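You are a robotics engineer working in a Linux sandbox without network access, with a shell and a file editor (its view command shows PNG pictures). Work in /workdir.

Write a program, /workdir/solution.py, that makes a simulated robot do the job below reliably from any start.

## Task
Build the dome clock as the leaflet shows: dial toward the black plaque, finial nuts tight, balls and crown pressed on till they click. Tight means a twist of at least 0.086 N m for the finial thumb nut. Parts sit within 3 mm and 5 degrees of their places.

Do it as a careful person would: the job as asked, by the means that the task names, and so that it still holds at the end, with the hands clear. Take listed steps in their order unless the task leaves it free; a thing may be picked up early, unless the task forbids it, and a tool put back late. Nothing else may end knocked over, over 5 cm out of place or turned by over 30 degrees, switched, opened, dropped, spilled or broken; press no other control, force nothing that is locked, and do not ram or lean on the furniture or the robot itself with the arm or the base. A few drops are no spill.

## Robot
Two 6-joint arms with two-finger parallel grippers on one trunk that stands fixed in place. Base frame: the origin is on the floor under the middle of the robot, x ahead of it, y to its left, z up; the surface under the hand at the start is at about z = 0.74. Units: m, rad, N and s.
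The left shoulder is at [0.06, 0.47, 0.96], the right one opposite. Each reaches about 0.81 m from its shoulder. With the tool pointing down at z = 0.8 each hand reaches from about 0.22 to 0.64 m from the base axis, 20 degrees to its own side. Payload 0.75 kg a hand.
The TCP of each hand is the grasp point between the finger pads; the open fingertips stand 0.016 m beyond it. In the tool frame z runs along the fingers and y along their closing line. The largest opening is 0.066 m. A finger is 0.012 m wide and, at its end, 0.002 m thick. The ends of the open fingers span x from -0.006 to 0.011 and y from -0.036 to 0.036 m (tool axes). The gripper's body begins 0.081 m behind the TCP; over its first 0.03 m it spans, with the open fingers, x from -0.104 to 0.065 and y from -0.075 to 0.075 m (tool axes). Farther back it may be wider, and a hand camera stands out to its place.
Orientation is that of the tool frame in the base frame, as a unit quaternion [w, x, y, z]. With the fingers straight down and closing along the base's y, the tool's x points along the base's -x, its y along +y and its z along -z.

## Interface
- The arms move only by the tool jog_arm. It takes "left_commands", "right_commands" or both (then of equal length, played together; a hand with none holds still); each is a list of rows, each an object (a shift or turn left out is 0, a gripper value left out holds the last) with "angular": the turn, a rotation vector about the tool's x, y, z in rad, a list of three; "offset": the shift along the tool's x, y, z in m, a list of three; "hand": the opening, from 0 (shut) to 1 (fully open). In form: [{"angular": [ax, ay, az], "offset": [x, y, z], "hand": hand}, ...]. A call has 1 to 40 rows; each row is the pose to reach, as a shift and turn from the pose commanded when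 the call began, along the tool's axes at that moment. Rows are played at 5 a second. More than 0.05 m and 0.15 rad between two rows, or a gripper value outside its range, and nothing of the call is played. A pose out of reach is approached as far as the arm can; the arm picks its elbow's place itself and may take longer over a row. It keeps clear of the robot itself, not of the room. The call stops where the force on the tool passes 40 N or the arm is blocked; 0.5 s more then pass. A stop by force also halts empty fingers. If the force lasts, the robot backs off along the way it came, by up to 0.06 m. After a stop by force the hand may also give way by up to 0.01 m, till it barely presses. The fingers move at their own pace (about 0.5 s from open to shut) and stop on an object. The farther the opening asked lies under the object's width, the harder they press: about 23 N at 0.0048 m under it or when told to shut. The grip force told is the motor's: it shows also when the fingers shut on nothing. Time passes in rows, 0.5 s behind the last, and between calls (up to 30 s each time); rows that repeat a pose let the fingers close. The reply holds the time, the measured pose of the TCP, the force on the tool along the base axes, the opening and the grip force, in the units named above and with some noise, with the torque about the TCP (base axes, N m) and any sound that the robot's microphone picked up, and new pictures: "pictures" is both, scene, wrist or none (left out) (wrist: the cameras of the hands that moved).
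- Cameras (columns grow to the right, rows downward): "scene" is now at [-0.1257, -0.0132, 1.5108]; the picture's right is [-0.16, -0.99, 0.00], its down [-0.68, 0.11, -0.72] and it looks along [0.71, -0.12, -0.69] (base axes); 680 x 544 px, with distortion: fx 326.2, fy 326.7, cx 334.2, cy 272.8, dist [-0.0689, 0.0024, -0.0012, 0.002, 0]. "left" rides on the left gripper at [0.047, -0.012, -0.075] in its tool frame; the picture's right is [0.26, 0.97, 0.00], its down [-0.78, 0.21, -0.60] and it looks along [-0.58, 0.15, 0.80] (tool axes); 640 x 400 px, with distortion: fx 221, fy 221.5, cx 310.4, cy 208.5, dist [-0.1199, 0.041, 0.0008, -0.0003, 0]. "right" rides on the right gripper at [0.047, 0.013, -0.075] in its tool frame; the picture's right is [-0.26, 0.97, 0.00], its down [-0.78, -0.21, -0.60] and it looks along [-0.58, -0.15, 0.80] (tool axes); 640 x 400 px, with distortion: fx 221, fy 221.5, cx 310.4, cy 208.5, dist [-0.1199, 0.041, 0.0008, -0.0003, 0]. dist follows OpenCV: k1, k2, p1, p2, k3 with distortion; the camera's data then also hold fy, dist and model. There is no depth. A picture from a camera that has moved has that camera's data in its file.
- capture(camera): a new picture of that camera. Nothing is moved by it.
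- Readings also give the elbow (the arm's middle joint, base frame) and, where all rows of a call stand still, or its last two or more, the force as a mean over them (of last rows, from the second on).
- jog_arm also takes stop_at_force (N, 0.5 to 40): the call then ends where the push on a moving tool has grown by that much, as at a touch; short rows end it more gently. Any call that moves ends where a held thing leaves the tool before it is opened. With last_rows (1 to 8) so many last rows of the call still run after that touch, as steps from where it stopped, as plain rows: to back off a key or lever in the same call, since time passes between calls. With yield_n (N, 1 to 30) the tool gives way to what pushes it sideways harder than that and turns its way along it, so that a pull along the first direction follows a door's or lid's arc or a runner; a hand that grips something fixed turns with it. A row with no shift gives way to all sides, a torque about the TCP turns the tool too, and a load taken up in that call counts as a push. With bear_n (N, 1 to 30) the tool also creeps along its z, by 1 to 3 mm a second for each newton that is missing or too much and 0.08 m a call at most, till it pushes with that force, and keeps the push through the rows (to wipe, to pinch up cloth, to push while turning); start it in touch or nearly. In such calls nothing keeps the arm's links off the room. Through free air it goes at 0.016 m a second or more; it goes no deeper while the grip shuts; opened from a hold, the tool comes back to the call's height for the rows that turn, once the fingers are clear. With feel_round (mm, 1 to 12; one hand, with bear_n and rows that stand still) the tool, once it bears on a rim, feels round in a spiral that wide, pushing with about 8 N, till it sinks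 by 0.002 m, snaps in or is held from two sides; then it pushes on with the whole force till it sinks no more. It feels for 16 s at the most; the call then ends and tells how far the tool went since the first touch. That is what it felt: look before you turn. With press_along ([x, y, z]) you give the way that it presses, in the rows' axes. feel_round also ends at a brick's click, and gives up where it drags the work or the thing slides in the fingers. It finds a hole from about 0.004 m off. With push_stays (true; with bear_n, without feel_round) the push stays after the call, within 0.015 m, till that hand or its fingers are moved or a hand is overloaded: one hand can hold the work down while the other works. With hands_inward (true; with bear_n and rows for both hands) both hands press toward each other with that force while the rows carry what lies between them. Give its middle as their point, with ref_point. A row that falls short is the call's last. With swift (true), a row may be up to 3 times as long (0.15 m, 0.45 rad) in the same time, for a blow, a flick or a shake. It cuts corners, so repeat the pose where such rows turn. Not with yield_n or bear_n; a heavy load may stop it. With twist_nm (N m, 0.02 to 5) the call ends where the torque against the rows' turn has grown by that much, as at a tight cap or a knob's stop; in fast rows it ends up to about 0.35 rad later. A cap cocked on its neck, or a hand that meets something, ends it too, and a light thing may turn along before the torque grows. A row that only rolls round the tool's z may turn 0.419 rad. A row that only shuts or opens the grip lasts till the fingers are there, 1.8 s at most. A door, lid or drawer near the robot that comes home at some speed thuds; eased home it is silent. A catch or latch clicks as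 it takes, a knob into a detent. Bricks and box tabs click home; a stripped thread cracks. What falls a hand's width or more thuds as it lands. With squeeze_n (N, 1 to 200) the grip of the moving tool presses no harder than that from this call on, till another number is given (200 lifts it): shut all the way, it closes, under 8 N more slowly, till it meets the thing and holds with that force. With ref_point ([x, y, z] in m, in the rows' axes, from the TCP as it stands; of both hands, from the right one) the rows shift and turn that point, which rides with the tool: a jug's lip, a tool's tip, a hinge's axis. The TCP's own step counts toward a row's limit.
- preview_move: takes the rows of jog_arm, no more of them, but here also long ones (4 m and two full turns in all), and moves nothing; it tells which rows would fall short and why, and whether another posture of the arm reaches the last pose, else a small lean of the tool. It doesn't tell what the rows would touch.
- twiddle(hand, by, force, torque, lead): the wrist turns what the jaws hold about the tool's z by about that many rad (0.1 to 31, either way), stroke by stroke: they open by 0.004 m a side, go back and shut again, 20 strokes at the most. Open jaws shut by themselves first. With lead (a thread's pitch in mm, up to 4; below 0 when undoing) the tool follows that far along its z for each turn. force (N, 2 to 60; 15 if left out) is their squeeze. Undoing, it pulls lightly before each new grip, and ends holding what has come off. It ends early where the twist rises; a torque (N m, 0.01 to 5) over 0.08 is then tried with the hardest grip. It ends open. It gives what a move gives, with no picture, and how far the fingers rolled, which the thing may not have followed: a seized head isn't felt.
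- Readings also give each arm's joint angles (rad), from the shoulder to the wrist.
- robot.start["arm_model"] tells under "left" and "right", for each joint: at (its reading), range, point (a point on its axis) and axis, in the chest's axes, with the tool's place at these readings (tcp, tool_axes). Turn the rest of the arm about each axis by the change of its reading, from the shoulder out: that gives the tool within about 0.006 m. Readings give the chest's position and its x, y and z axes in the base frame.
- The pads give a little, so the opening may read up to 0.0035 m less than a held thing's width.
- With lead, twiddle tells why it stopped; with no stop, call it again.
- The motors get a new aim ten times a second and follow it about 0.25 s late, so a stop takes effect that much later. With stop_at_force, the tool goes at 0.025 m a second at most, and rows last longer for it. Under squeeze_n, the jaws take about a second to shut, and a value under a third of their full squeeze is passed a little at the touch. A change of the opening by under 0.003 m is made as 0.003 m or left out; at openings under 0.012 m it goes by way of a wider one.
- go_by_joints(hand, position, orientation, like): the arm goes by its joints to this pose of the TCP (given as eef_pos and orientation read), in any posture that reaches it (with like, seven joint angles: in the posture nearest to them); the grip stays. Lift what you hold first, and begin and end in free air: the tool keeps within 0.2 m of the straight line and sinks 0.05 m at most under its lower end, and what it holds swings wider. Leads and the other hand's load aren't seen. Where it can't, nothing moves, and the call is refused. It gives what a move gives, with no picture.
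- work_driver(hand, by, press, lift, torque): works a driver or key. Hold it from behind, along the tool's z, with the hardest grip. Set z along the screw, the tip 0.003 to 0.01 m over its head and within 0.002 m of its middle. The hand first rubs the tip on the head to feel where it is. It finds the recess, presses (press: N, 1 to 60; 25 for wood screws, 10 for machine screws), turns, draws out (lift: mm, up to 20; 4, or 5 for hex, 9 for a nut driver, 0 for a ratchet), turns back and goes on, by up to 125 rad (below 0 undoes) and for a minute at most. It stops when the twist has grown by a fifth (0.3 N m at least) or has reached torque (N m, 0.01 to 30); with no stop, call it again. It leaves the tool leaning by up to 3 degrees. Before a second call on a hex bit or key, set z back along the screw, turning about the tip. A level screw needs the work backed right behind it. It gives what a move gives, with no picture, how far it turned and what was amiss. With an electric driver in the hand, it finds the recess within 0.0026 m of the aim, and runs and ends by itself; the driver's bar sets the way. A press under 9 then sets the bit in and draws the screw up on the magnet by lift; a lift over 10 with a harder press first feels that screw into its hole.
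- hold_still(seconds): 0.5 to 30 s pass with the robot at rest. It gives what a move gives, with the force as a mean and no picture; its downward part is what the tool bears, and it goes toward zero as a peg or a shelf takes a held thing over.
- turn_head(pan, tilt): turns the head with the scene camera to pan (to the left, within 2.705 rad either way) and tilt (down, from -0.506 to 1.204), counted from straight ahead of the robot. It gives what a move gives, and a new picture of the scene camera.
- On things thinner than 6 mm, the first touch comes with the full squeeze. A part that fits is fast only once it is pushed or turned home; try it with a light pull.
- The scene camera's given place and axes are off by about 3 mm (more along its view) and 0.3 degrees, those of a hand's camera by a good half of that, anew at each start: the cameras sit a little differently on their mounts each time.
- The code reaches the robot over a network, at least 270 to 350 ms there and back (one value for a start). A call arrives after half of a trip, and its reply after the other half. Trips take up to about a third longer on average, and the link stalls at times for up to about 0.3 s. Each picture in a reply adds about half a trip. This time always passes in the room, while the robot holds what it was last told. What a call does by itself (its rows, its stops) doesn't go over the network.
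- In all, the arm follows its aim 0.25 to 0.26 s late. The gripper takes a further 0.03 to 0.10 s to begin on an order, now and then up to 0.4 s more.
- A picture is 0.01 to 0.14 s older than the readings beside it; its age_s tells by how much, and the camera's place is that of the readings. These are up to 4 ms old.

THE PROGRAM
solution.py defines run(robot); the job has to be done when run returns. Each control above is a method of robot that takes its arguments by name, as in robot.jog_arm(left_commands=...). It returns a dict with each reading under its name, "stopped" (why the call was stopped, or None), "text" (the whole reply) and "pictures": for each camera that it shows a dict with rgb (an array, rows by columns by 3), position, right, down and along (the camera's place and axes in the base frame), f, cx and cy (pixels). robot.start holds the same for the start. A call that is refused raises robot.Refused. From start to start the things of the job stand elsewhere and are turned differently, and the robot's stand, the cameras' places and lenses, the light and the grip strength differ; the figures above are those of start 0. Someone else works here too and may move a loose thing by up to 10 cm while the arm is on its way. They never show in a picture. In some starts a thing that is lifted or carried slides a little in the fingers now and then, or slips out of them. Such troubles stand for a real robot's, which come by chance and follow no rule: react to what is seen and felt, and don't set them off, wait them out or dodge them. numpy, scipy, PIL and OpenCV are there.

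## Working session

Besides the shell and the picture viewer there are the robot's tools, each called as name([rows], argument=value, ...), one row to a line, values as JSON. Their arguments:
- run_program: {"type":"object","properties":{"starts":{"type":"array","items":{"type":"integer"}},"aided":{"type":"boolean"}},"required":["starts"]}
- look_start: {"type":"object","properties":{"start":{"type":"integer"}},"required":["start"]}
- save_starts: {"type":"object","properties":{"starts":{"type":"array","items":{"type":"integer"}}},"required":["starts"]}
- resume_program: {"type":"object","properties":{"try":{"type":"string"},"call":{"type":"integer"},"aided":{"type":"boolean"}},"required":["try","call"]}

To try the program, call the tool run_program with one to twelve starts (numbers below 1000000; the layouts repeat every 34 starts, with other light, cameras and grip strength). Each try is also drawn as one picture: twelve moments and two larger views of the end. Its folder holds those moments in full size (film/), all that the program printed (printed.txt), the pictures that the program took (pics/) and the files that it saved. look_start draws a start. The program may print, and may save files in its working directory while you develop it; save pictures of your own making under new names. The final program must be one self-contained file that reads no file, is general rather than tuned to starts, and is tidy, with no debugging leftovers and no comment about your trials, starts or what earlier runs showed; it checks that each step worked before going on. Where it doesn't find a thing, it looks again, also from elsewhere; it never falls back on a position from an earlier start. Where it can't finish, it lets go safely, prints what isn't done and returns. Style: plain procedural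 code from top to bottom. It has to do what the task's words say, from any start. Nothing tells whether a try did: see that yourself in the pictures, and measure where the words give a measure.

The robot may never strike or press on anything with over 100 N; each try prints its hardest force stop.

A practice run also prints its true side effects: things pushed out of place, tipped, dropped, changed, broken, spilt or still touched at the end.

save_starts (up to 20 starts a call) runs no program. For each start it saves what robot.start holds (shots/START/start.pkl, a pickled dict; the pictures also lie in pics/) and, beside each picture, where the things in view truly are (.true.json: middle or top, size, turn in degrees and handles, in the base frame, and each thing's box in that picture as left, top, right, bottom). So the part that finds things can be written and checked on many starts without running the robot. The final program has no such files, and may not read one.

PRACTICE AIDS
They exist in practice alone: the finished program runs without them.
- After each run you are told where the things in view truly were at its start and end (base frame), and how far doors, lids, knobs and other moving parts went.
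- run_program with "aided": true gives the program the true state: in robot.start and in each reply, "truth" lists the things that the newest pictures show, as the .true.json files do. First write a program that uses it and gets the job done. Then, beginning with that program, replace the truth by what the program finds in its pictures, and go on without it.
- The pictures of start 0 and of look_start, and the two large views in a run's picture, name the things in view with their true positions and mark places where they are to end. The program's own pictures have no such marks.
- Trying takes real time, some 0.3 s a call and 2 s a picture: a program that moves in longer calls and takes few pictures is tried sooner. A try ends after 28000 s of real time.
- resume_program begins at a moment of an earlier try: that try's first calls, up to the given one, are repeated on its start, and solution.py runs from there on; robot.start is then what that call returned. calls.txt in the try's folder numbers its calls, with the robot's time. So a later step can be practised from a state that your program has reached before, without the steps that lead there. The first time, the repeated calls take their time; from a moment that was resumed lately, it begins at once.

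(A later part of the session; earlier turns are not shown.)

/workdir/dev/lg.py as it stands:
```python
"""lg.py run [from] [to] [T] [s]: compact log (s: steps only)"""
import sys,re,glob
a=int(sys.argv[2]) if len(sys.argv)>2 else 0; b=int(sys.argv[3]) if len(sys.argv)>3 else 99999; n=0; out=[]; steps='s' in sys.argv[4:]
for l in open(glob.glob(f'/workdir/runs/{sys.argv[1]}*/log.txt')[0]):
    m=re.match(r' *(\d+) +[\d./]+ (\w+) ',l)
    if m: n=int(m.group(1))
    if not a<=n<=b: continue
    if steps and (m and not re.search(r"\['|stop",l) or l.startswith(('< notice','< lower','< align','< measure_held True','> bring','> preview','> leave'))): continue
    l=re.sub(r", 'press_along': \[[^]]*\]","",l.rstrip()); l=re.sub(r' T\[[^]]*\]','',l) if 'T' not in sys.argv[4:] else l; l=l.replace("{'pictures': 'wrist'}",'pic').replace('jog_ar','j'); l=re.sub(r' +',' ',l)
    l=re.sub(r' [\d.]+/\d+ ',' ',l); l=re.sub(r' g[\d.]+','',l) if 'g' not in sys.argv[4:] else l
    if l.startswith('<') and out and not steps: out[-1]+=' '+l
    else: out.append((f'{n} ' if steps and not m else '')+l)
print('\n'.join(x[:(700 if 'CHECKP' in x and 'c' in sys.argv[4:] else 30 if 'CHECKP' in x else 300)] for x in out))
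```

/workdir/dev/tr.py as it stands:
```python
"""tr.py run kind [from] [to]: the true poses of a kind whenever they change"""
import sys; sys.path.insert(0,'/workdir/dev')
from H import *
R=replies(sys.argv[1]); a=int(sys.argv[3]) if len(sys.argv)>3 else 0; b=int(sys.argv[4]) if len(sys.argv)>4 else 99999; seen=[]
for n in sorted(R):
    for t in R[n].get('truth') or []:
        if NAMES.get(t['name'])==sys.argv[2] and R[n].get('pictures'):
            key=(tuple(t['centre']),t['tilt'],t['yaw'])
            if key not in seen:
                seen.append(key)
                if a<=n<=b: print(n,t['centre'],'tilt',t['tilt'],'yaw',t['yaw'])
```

View /workdir/tmp/v.png

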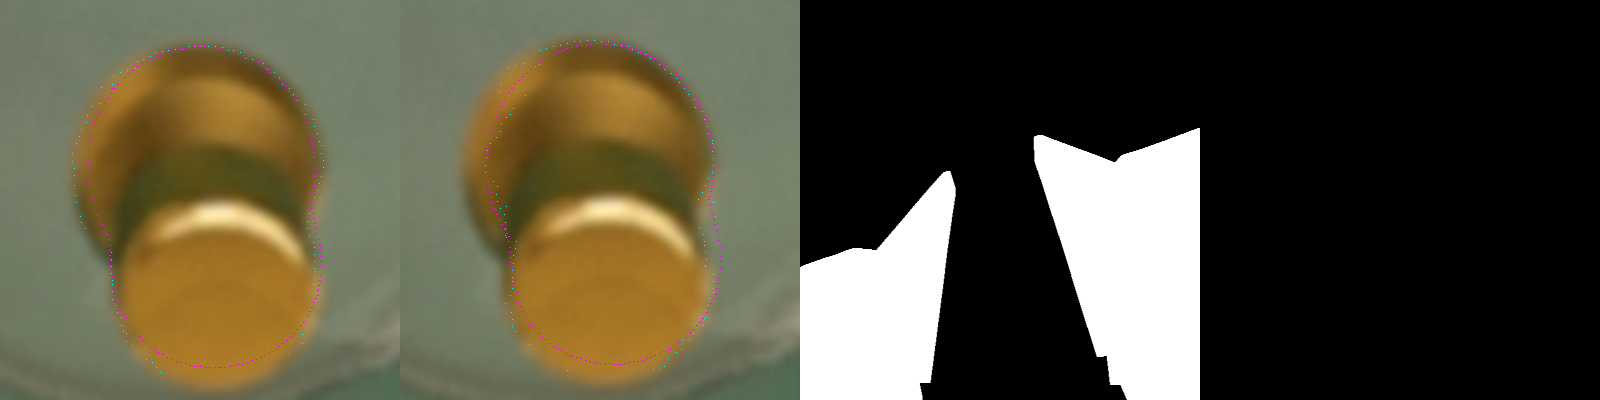

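```bash
cd /workdir; grep -n "> bring dome" runs/036_start216/log.txt | cut -c1-100; python dev/lg.py 036_start216 1085 1135 | cut -c1-170 | head -60;  python dev/tr.py 036_start216 dome | head -12; python dev/tr.py 036_start216 base 1000
```

```text
1711:> bring dome <r c0.8 lean40 lean40> [360.4   3.8 760.8]y44.4t0.0
1085 j4 R [ 357.2 3.5 1035.1] F[-0.3, -0.5, -2.2] w22.8
1086 j4 R [ 357.2 3.3 1019.9] F[0.7, 0.3, -2.0] w22.8
1087 j4 R [ 356.9 2.9 1005.4] F[-0.1, -0.1, -1.4] w22.8
1088 j4 R [357.5 4.2 989.2] F[0.6, -0.6, -1.0] w22.8 < lower True miss [ 0.9 -2.8 -4.1]
1089 j3 R [358.5 3.5 988.8] F[1.0, 0.2, 2.7] w22.8 < let_down False miss [ 1.3 -2.2 -3.7] short 0.0 q3 1.60
1090 j13 R [ 358.2 0.8 1104.9] F[-2.8, -3.9, -5.3] w22.8
1091 j2 R [ 359. 2.7 1098.8] F[-0.9, -0.7, -2.8] w22.8
1092 j1 R [ 359.1 2.6 1098.4] F[-0.9, -1.4, -2.7] w22.8 pic < notice board < measure_held False [146.4 0.2 170.1]y-160.3t138.5
> let_down right [358.9 2.5 985.1]y-120.5t138.5 0.0850 0.0000
1093 j4 R [ 359. 2.6 1082.6] F[0.2, 1.0, -1.2] w22.8
1094 j2 R [ 358.8 2.4 1077.5] F[-0.8, 0.6, -1.7] w22.8
1095 j2 R [ 358.9 2.3 1073.4] F[0.3, 0.7, -2.4] w22.8 < lower True miss [ -0. 0.7 -88.3]
1096 j2 R [ 359.4 2.6 1068.4] F[-0.1, 0.4, -2.0] w22.8
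1097 j2 R [ 359.3 2.5 1063.7] F[0.0, 0.5, -1.8] w22.8
1098 j2 R [ 359.3 2.8 1060.7] F[0.4, -0.3, -2.0] w22.8
1099 j4 R [ 359.3 2.7 1047.3] F[0.8, 0.3, -2.0] w22.8
1100 j4 R [ 359.1 2.2 1031.2] F[-0.4, 0.0, -1.9] w22.8
1101 j4 R [ 359.3 2.9 1015.9] F[-0.3, 1.2, -1.3] w22.8
1102 j4 R [ 359.5 2.4 1001.7] F[0.1, 0.9, -2.6] w22.8
1103 j4 R [360.2 3.5 989.2] F[1.0, 1.4, 1.1] w22.8 < lower False miss [-2.7 -2.6 -4.1]
1104 j3 R [359.7 3.5 988.9] F[0.1, 0.0, 4.4] w22.8 < let_down False miss [-1.2 -2.6 -3.9] short 0.0 q3 1.61
1105 j13 R [ 357.1 3.8 1103.5] F[-3.0, -5.1, -6.2] w22.8
1106 j2 R [ 357.5 4.4 1097. ] F[0.3, -0.1, -1.9] w22.8
1107 j1 R [ 357.1 4.1 1096.3] F[-0.4, 0.2, -1.6] w22.8 pic < notice board < measure_held False [146.4 0.2 170.1]y-160.3t138.5
> let_down right [357.4 1.8 985.1]y-120.5t138.5 0.0850 0.0000
1108 j4 R [ 358.9 1.8 1078.6] F[0.2, 1.1, -1.4] w22.8
1109 j2 R [ 358.6 1.6 1073.1] F[1.1, 0.9, -2.0] w22.8
1110 j2 R [ 356.5 3. 1070.3] F[0.5, 1.1, -2.4] w22.8 < lower True miss [ 3.1 -1.7 -85.2]
1111 j2 R [ 358.2 1.9 1066.1] F[0.0, 0.2, -1.5] w22.8
1112 j2 R [ 357.9 1.4 1061.5] F[0.2, 1.2, -1.5] w22.8
1113 j2 R [ 358.2 1.4 1059.1] F[0.7, 0.6, -2.0] w22.7
1114 j4 R [ 358.5 1.6 1046.6] F[-1.0, 0.4, -2.7] w22.7
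1115 j4 R [ 358.7 1.8 1032.4] F[0.1, 0.8, -1.7] w22.7
1116 j4 R [ 358.6 0.9 1016.3] F[-0.9, 0.2, -1.8] w22.7
1117 j4 R [ 358.4 0.6 1001.8] F[-0.6, 0.7, -1.8] w22.7
1118 j4 R [358.9 1.5 988.9] F[0.9, 0.2, 1.5] w22.8 < lower True miss [-2.3 -1.3 -3.8]
1119 j3 R [359.3 1.5 988.9] F[0.1, -1.3, 5.0] w22.7 < let_down False miss [-2.8 -1.6 -3.9] short 0.0 q3 1.62
1120 j13 R [ 358. 0.5 1103.3] F[-2.2, -5.2, -6.6] w22.7
1121 j2 R [ 356.6 1.3 1097.7] F[3.0, 5.2, -2.3] w22.7
1122 j1 R [ 356.5 1.3 1097.5] F[2.8, 4.7, -2.3] w22.7 pic < notice board < measure_held False [146.4 0.2 170.1]y-160.3t138.5
> let_down right [357.6 0.1 985.1]y-120.5t138.5 0.0850 0.0000
1123 j7 R [ 356.9 -0.7 1079.8] F[0.5, 0.2, -0.8] w22.7
1124 j2 R [ 356.8 0.4 1075.9] F[-0.5, 0.6, -1.0] w22.7
1125 j2 R [ 356.9 0.5 1071.4] F[1.0, 0.7, -1.9] w22.7 < lower True miss [ 1.1 -1. -86.2]
1126 j2 R [ 356.7 -0.3 1065.6] F[-0.8, 0.7, -2.7] w22.7
1127 j2 R [ 356.5 0.1 1061.6] F[-0.5, 0.0, -2.0] w22.7
1128 j2 R [ 356.6 0.4 1057.9] F[-0.5, 0.2, -2.5] w22.7
1129 j4 R [ 356.2 -0.4 1045. ] F[-0.6, 0.4, -1.5] w22.7
1130 j4 R [ 356.5 -0. 1029.9] F[-0.9, 0.1, -1.1] w22.7
1131 j4 R [ 356.5 -0.1 1015.2] F[1.0, 0.3, -2.0] w22.7
1132 j4 R [ 356.3 -0.9 1000. ] F[0.0, 0.7, -1.5] w22.7
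1133 j4 R [357.1 0.1 989.4] F[0.4, 0.3, 0.1] w22.7 < lower True miss [-1.4 -3.1 -4.4]
1134 j3 R [357.6 0.4 989.3] F[-1.0, 0.1, 3.5] w22.7 < let_down False miss [-0.9 -2.5 -4.3] short 0.0 q3 1.63
1135 j13 R [ 357.5 -0.2 1099.5] F[-2.1, -4.7, -5.4] w22.7
0 [0.633, -0.269, 0.851] tilt 0 yaw -78.0
1041 [0.63, -0.27, 0.922] tilt 1 yaw -78.0
1044 [0.35, 0.004, 1.069] tilt 1 yaw -33.0
1046 [0.356, -0.002, 1.015] tilt 1 yaw -36.0
1048 [0.358, 0.002, 0.977] tilt 3 yaw -36.0
1063 [0.354, 0.001, 0.976] tilt 1 yaw -36.0
1077 [0.355, 0.0, 0.978] tilt 1 yaw -37.0
1092 [0.356, 0.001, 0.98] tilt 1 yaw -37.0
1107 [0.354, 0.003, 0.978] tilt 1 yaw -37.0
1122 [0.352, 0.0, 0.98] tilt 0 yaw -37.0
1137 [0.355, -0.001, 0.98] tilt 1 yaw -37.0
1152 [0.358, 0.0, 0.978] tilt 1 yaw -37.0
```

```bash
cd /workdir; wc -l src/*.py dev/*.py; cat src/a_geometry.py src/b_arm.py src/c_parts.py
```

```text
   188 src/a_geometry.py
    85 src/b_arm.py
    93 src/c_parts.py
   245 src/d_vision.py
   230 src/e_world.py
   204 src/f_motion.py
   155 src/g_planning.py
   175 src/h_grips.py
   212 src/i_finding.py
   221 src/j_looking.py
   282 src/k_handling.py
   362 src/l_steps.py
    57 src/m_run.py
   109 dev/H.py
  2509 dev/S.py
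    34 dev/X.py
    21 dev/aims.py
     4 dev/build.py
    16 dev/cam.py
    22 dev/data.py
    45 dev/dl.py
    64 dev/dry.py
    79 dev/du.py
    10 dev/ed.py
    27 dev/kin.py
    13 dev/lg.py
    75 dev/modelfit.py
    57 dev/models.py
    77 dev/sfm.py
    10 dev/sheet.py
     9 dev/stack.py
    11 dev/tr.py
    13 dev/v.py
  5714 total
"""Builds the dome clock: base, pendulum, balls, pillars, platform, nuts, movement, crown, dome."""
from itertools import product

import cv2
import numpy as np
from scipy import ndimage
from scipy.optimize import linear_sum_assignment
from scipy.spatial import ConvexHull, KDTree
from scipy.spatial.transform import Rotation

TABLE = 0.74
MM = 0.001
DEG = np.pi / 180
UP = np.array([0.0, 0.0, 1.0])
HANDS = ("left", "right")

# ---------------------------------------------------------------- poses


def rot_x(a):
    c, s = np.cos(a), np.sin(a)
    return np.array([[1, 0, 0], [0, c, -s], [0, s, c]])


def rot_y(a):
    c, s = np.cos(a), np.sin(a)
    return np.array([[c, 0, s], [0, 1, 0], [-s, 0, c]])


def rot_z(a):
    c, s = np.cos(a), np.sin(a)
    return np.array([[c, -s, 0], [s, c, 0], [0, 0, 1]])


def rot_of(vector):
    return cv2.Rodrigues(np.array(vector, float))[0]


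def vector_of(rot):
    return Rotation.from_matrix(rot).as_rotvec()


def unit(v):
    return v / np.maximum(np.linalg.norm(v, axis=-1, keepdims=True), 1e-12)


def norm(v):
    return float(np.dot(v, v)) ** 0.5


def wrap(angle, period=2 * np.pi):
    return (angle + period / 2) % period - period / 2


def rot_between(a, b):
    """The shortest turn that takes direction a to direction b."""
    axis = np.cross(a, b)
    if norm(axis) < 1e-9:
        return np.eye(3) if a @ b > 0 else rot_of(np.pi * unit(np.cross(a, [0.6, 0.48, 0.64])))
    return rot_of(unit(axis) * np.arctan2(norm(axis), a @ b))


def pose_of(position=(0, 0, 0), rot=None):
    pose = np.eye(4)
    pose[:3, 3] = position
    if rot is not None:
        pose[:3, :3] = rot
    return pose


def inverse(pose):
    return pose_of(-pose[:3, :3].T @ pose[:3, 3], pose[:3, :3].T)


def carry(pose, points):
    return np.asarray(points, float) @ pose[:3, :3].T + pose[:3, 3]


def shifted(pose, shift):
    return pose_of(pose[:3, 3] + shift, pose[:3, :3])


def twisted(pose, twist):
    """The pose shifted by twist[:3] and turned about its own origin by twist[3:], in base axes."""
    return pose_of(pose[:3, 3] + twist[:3], rot_of(twist[3:]) @ pose[:3, :3])


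def twist_between(a, b):
    return np.r_[b[:3, 3] - a[:3, 3], vector_of(b[:3, :3] @ a[:3, :3].T)]


def between(a, b, share):
    return twisted(a, twist_between(a, b) * share)


def spun(pose, angle):
    return pose @ pose_of(rot=rot_z(angle))


def levelled(pose):
    return pose_of(pose[:3, 3], rot_between(pose[:3, 2], UP) @ pose[:3, :3])


def yaw_of(pose):
    return float(np.arctan2(pose[1, 0], pose[0, 0]))


def tilt_of(pose):
    return float(np.arccos(np.clip(pose[2, 2], -1, 1)))


def gap(a, b):
    """The level distance between two poses."""
    return norm(a[:2, 3] - b[:2, 3])


# ---------------------------------------------------------------- bodies made of convex pieces (sizes in mm)


def turned_piece(profile, at=(0, 0), sides=24):
    """Corners of a convex lathe shape; the profile lists (radius, height)."""
    a = np.arange(sides) * 2 * np.pi / sides
    grow = 2 / (1 + np.cos(np.pi / sides))
    return MM * np.vstack([np.c_[at[0] + grow * r * np.cos(a), at[1] + grow * r * np.sin(a), np.full(sides, z)]
                           for r, z in profile])


def box_piece(xs, ys, zs):
    return MM * np.array([[x, y, z] for x in xs for y in ys for z in zs], float)


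def block_of(cloud):
    """A convex piece for clearance checks: its corners and the planes of its faces and of its bounding box."""
    hull = ConvexHull(cloud)
    box = np.c_[np.r_[np.eye(3), -np.eye(3)], np.r_[-cloud.max(0), cloud.min(0)]]
    planes = np.vstack([hull.equations, box])
    distinct = np.unique(np.round(planes[:, :3] * 4), axis=0, return_index=True)[1]
    return {"corners": cloud[hull.vertices], "planes": planes[distinct], "low": cloud.min(0), "high": cloud.max(0)}


def body_of(*pieces):
    """Edges of the pieces, each with the normals of its two faces."""
    ends, normals, owner, corners = [], [], [], []
    for number, cloud in enumerate(pieces):
        hull = ConvexHull(cloud)
        face = np.repeat(np.arange(len(hull.simplices)), 3)
        other = hull.neighbors.ravel()
        pair = np.stack([np.roll(hull.simplices, -1, 1).ravel(), np.roll(hull.simplices, -2, 1).ravel()], 1)
        both = np.stack([hull.equations[face, :3], hull.equations[other, :3]], 1)
        keep = (face < other) & ((both[:, 0] * both[:, 1]).sum(1) < 1 - 1e-7)
        ends.append(cloud[pair[keep]])
        normals.append(both[keep])
        owner.append(np.full(keep.sum(), number))
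        corners.append(cloud[hull.vertices])
    every = np.vstack(corners)
    middle = (every.min(0) + every.max(0)) / 2
    return {"ends": np.vstack(ends), "normals": np.vstack(normals), "owner": np.concatenate(owner),
            "corners": corners, "middle": middle, "radius": float(np.linalg.norm(every - middle, axis=1).max())}


def sight_planes(body, eye):
    """The edges that outline each piece as seen from the eye, and the planes through them and the eye."""
    facing = np.einsum("ekj,ej->ek", body["normals"], eye - body["ends"][:, 0]) > 0
    rim = facing[:, 0] != facing[:, 1]
    ends, owner = body["ends"][rim], body["owner"][rim]
    planes = unit(np.cross(ends[:, 0] - eye, ends[:, 1] - eye))
    inner = np.array([c.mean(0) for c in body["corners"]])[owner]
    planes *= -np.sign((planes * (inner - eye)).sum(1))[:, None]
    return ends, planes, owner


def angle_outside(rays, planes, owner):
    """For each ray and piece, the angle by which the ray misses the piece (below 0: it hits)."""
    return np.maximum.reduceat(rays @ planes.T, np.flatnonzero(np.diff(owner, prepend=-1)), axis=1)


def outline(body, eye, step, margin):
    """Points along the body's outline, 'step' rad apart, with the edge's direction and the way out."""
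    ends, planes, owner = sight_planes(body, eye)
    length = np.linalg.norm(unit(ends[:, 1] - eye) - unit(ends[:, 0] - eye), axis=1)
    total = np.cumsum(length)
    at = np.arange(step / 2, total[-1], step)
    edge = np.searchsorted(total, at)
    along = ends[edge, 1] - ends[edge, 0]
    points = ends[edge, 1] - along * ((total[edge] - at) / length[edge])[:, None]
    free = angle_outside(unit(points - eye) + planes[edge] * margin, planes, owner).min(1) > 0.7 * margin
    return points[free], unit(along[free]), planes[edge][free]


# ---------------------------------------------------------------- the arms' kinematics

SHOULDER = {"left": np.array([0.06, 0.47, 0.96]), "right": np.array([0.06, -0.47, 0.96])}
MIRROR = {"left": -1.0, "right": 1.0}
UPPER_ARM = np.array([0.06, 0.0, 0.3])
FOREARM = 0.3
HAND_LENGTH = 0.2
JOINT_LOW = np.array([-3.054, -1.815, 0.035, -3.054, -1.832, -3.054])
JOINT_HIGH = np.array([3.054, 1.221, 3.106, 3.054, 2.199, 3.054])
MOUNT = {"left": pose_of([0.0469, -0.0127, -0.0748], rot_of([-0.5436, -0.4188, 1.2633])),
         "right": pose_of([0.0471, 0.0121, -0.0755], rot_of([-0.4476, -0.5821, 1.7585]))}

# What calibration finds for an arm: six joint offsets, the shoulder's shift (3) and lean (2), and the
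# camera's shift and turn on its mount (6). For the scene camera: its shift and turn.
ARM_SPREAD = np.array([0.009] * 3 + [0.05] * 3 + [0.004] * 3 + [0.008] * 2 + [0.002] * 3 + [0.0035] * 3)
ERROR_SPREAD = {"left": ARM_SPREAD, "right": ARM_SPREAD, "scene": np.array([0.004] * 3 + [0.006] * 3)}
ERRORS = {name: np.zeros(len(spread)) for name, spread in ERROR_SPREAD.items()}


def links(hand, q):
    """The tool's pose, and a point and the axis of each joint."""
    s, shoulder = MIRROR[hand], SHOULDER[hand]
    waist = rot_z(s * q[0])
    upper = waist @ rot_y(q[1])
    fore = upper @ rot_y(q[2])
    rolled = fore @ rot_z(s * q[3])
    tool = rolled @ rot_y(q[4]) @ rot_z(s * q[5])
    elbow = shoulder + upper @ UPPER_ARM
    wrist = elbow + FOREARM * fore[:, 2]
    return (pose_of(wrist + HAND_LENGTH * tool[:, 2], tool),
            np.array([shoulder, shoulder, elbow, wrist, wrist, wrist]),
            np.array([s * UP, waist[:, 1], waist[:, 1], s * fore[:, 2], rolled[:, 1], s * tool[:, 2]]))


def tool_at(hand, q):
    return links(hand, q)[0]


def joints_for(hand, pose, near=None):
    """Joint angles (elbow up) for a tool pose, or None; of the two wrist postures the one nearer to 'near'."""
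    s = MIRROR[hand]
    w = pose[:3, 3] - HAND_LENGTH * pose[:3, 2] - SHOULDER[hand]
    upper = norm(UPPER_ARM)
    cosine = (w @ w - upper ** 2 - FOREARM ** 2) / (2 * upper * FOREARM)
    if abs(cosine) > 1:
        return None
    bend, crook, heading = np.arccos(cosine), np.arctan2(UPPER_ARM[0], UPPER_ARM[2]), np.arctan2(w[1], w[0])
    lift = np.arctan2(np.hypot(w[0], w[1]), w[2]) - np.arctan2(FOREARM * np.sin(bend), upper + FOREARM * cosine) - crook
    m = (rot_z(heading) @ rot_y(lift + bend + crook)).T @ pose[:3, :3]
    q = np.array([s * heading, lift, bend + crook, s * np.arctan2(m[1, 2], m[0, 2]),
                  np.arccos(np.clip(m[2, 2], -1, 1)), s * np.arctan2(m[2, 1], -m[2, 0])])
    flipped = np.r_[q[:3], wrap(q[3] + np.pi), -q[4], wrap(q[5] + np.pi)]
    roll = 0.0 if near is None else near[3]
    return q if abs(q[3] - roll) <= abs(flipped[3] - roll) else flipped


def read_joints(reply, hand):
    return np.array(reply[hand + "_joint angles"])[[0, 1, 3, 4, 5, 6]]


def read_pose(reply, hand):
    w, x, y, z = reply[hand + "_orientation"]
    return pose_of(reply[hand + "_eef_pos"], Rotation.from_quat([x, y, z, w]).as_matrix())


def shoulder_error(hand):
    shoulder = pose_of(SHOULDER[hand])
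    return twisted(shoulder, np.r_[ERRORS[hand][6:11], 0]) @ inverse(shoulder)


def true_tool(hand, q):
    """Where the tool truly is when the joints read q."""
    return shoulder_error(hand) @ tool_at(hand, q + ERRORS[hand][:6])


def true_pose(hand, q, read):
    """The same, with the finer digits of the pose that was read."""
    return true_tool(hand, q) @ inverse(tool_at(hand, q)) @ read


def true_joints(hand, pose, near=None):
    """The joint readings at which the tool truly has that pose, or None."""
    q = joints_for(hand, inverse(shoulder_error(hand)) @ pose, near)
    return None if q is None else q - ERRORS[hand][:6]


# ---------------------------------------------------------------- the parts (origin: the middle of the underside)

ROD = 49.0
ROD_TOP = 113.0
DECK = 27.7
SOCKET_TOP = 39.5
PIN_CIRCLE = 25.0


def finger_pieces(side):
    tip = [[x, side * y, 16] for x in (0, 9.5) for y in (-0.5, 2.5)]
    root = [[x, side * y, z] for x, z in ((-22, -56), (15, -42)) for y in (6, 27)]
    bulge = [[x, side * y, z] for x, z in ((16, -38), (28, -47), (28, -57), (22, -62), (-20, -62)) for y in (6.5, 27.5)]
    return [MM * np.array(tip + root, float), MM * np.array(bulge, float),
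            box_piece((-14, 19), (side * 7, side * 27), (-82, -58))]


def pendulum_pieces():
    pieces = [turned_piece([(3.6, 0), (3.6, 14)], sides=12), turned_piece([(8, 14), (8, 19), (3.2, 22.5)], sides=16),
              turned_piece([(3.1, 22), (3.1, 46)], sides=12), turned_piece([(5.5, 46), (5.5, 64)], sides=16)]
    arm = [box_piece((0, PIN_CIRCLE), (-3.3, 3.3), (14.3, 17.3)), turned_piece([(6, 14), (6, 17.3)], (PIN_CIRCLE, 0), 16),
           turned_piece([(1.9, 17), (1.9, 24)], (PIN_CIRCLE, 0), 8)]
    return pieces + [piece @ rot_z((45 + 90 * k) * DEG).T for k in range(4) for piece in arm]


def pair_of_pins(radius, low, high, spacing):
    return [turned_piece([(radius, low), (radius, high)], (side * spacing, 0), 12) for side in (-1, 1)]


def skin_of(pieces):
    """Points all over the pieces' faces, closer together on small pieces."""
    clouds = []
    for cloud in pieces:
        spacing = np.clip(np.ptp(cloud, axis=0).min() / 8, 0.002, 0.007)
        spacing = max(spacing, np.sort(np.ptp(cloud, axis=0))[1] / 30)
        points = []
        for triangle in cloud[ConvexHull(cloud).simplices]:
            count = int(np.linalg.norm(triangle - np.roll(triangle, 1, 0), axis=1).max() / spacing) + 1
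            a, b = np.triu_indices(count + 1)
            points.append(np.c_[a, b - a, count - b] / count @ triangle)
        points = np.vstack(points)
        clouds.append(points[np.unique(np.round(points / spacing), axis=0, return_index=True)[1]])
    return np.vstack(clouds)


def kind_of(features, hidden=(), turns=0):
    """A kind of thing: the bodies whose edges show (with their colour), further solid pieces, and its symmetry."""
    pieces = [piece for body, _ in features for piece in body] + list(hidden)
    return {"features": [(body_of(*body), stuff) for body, stuff in features], "solid": body_of(*pieces),
            "skin": skin_of(pieces), "hull": block_of(np.vstack(pieces)), "turns": turns}


DISC = [turned_piece([(77, 0), (77, 12.5), (72, 19.5)], sides=64), turned_piece([(62, 19), (62, 25), (60, DECK)], sides=64)]
PLAQUE = box_piece((-19.5, 19.5), (-78.7, -74), (2, 13))
DIAL = turned_piece([(31, 14), (31, 18.4)], sides=48) @ rot_x(90 * DEG).T + [0, 0, 35.5 * MM]
KINDS = {
    "base": kind_of([(DISC, "brass"), (pair_of_pins(2, ROD_TOP - 14, ROD_TOP, ROD), "pale")],
                    [PLAQUE, turned_piece([(8.7, DECK), (8.7, SOCKET_TOP)])] + pair_of_pins(2, DECK, ROD_TOP, ROD), turns=1),
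    "pendulum": kind_of([(pendulum_pieces(), "brass")], turns=4),
    "ball": kind_of([([turned_piece([(10.3 * np.cos(a), 8.4 + 10.3 * np.sin(a)) for a in np.linspace(-0.95, 1.45, 12)])],
                      "brass")]),
    "pillar": kind_of([([turned_piece([(6.7, 0), (6.7, 70)]), turned_piece([(8.5, 0), (8.5, 4.5)]),
                         turned_piece([(8.5, 65.5), (8.5, 70)])], "brass")]),
    "platform": kind_of([([box_piece((-58, 58), (-14.3, 14.3), (0, 3))], "brass"), (pair_of_pins(2.5, 3, 13, 14), "pale")],
                        turns=2),
    "nut": kind_of([([turned_piece([(8, 0), (8, 13.5), (4, 16.3)]),
                      turned_piece([(4, 16.3), (5.2, 19.3), (5.2, 20.6), (1, 28)], sides=16)], "brass")]),
    "movement": kind_of([([box_piece((-24, 24), (-14, 14), (0, 60.5)), DIAL, turned_piece([(7.2, 60), (7.2, 72)])], "works")],
                        turns=1),
    "crown": kind_of([([turned_piece([(2.5, 0), (2.5, 9)], sides=12), turned_piece([(5.6, 8.6), (5.6, 9.6), (3.8, 11.4)], sides=16),
                        turned_piece([(3.8, 11.4), (8.4, 15.3), (8.4, 24.7), (2.3, 26.8)]),
                        turned_piece([(2.3, 26.8), (2.9, 30.5), (0.4, 34)], sides=12)], "brass")]),
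    "dome": kind_of([([turned_piece([(12, 209), (12, 220), (10, 222)]), turned_piece([(6.5, 201), (6.5, 209)]),
                       turned_piece([(14, 198), (14, 199.5), (7, 203)])], "brass")],
                    [turned_piece([(67, 0)] + [(67 * np.cos(a), 132 + 67 * np.sin(a)) for a in np.linspace(0, 1.4, 7)])]),
    "board": kind_of([([box_piece((-115, 115), (-85, 85), (0, 8))], "wood")],
                     [box_piece((x - 4, x + 4), (33, 82), (8, 20)) for x in (-85, -15)]
                     + [turned_piece([(2, 8), (2, 15)], (x, -60), 8) for x in (-85, -28, 28)]
                     + [turned_piece([(11, 8), (11, 22)], (59, 33), 12)], turns=1),
    "block": kind_of([([box_piece((-25, 25), (-25, 25), (0, 18.6))], "wood")], turns=4),
}
FIXTURES = ("board", "block")
FINGER = {side: body_of(*finger_pieces(side)) for side in (-1, 1)}
PALM = [block_of(box_piece((-34, 30), (-76, 76), (-112, -81))), block_of(box_piece((0, 66), (-38, 38), (-125, -69))),
        block_of(box_piece((-105, 0), (-45, 45), (-165, -81))), block_of(box_piece((-45, 45), (-55, 55), (-230, -110)))]
HAND_BOX = box_piece((-105, 66), (-76, 76), (-230, 16))
FINGER_BLOCKS = {side: [block_of(piece) for piece in finger_pieces(side)] for side in (-1, 1)}


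def outer_body(kind):
    return KINDS[kind]["features"][0][0]
```

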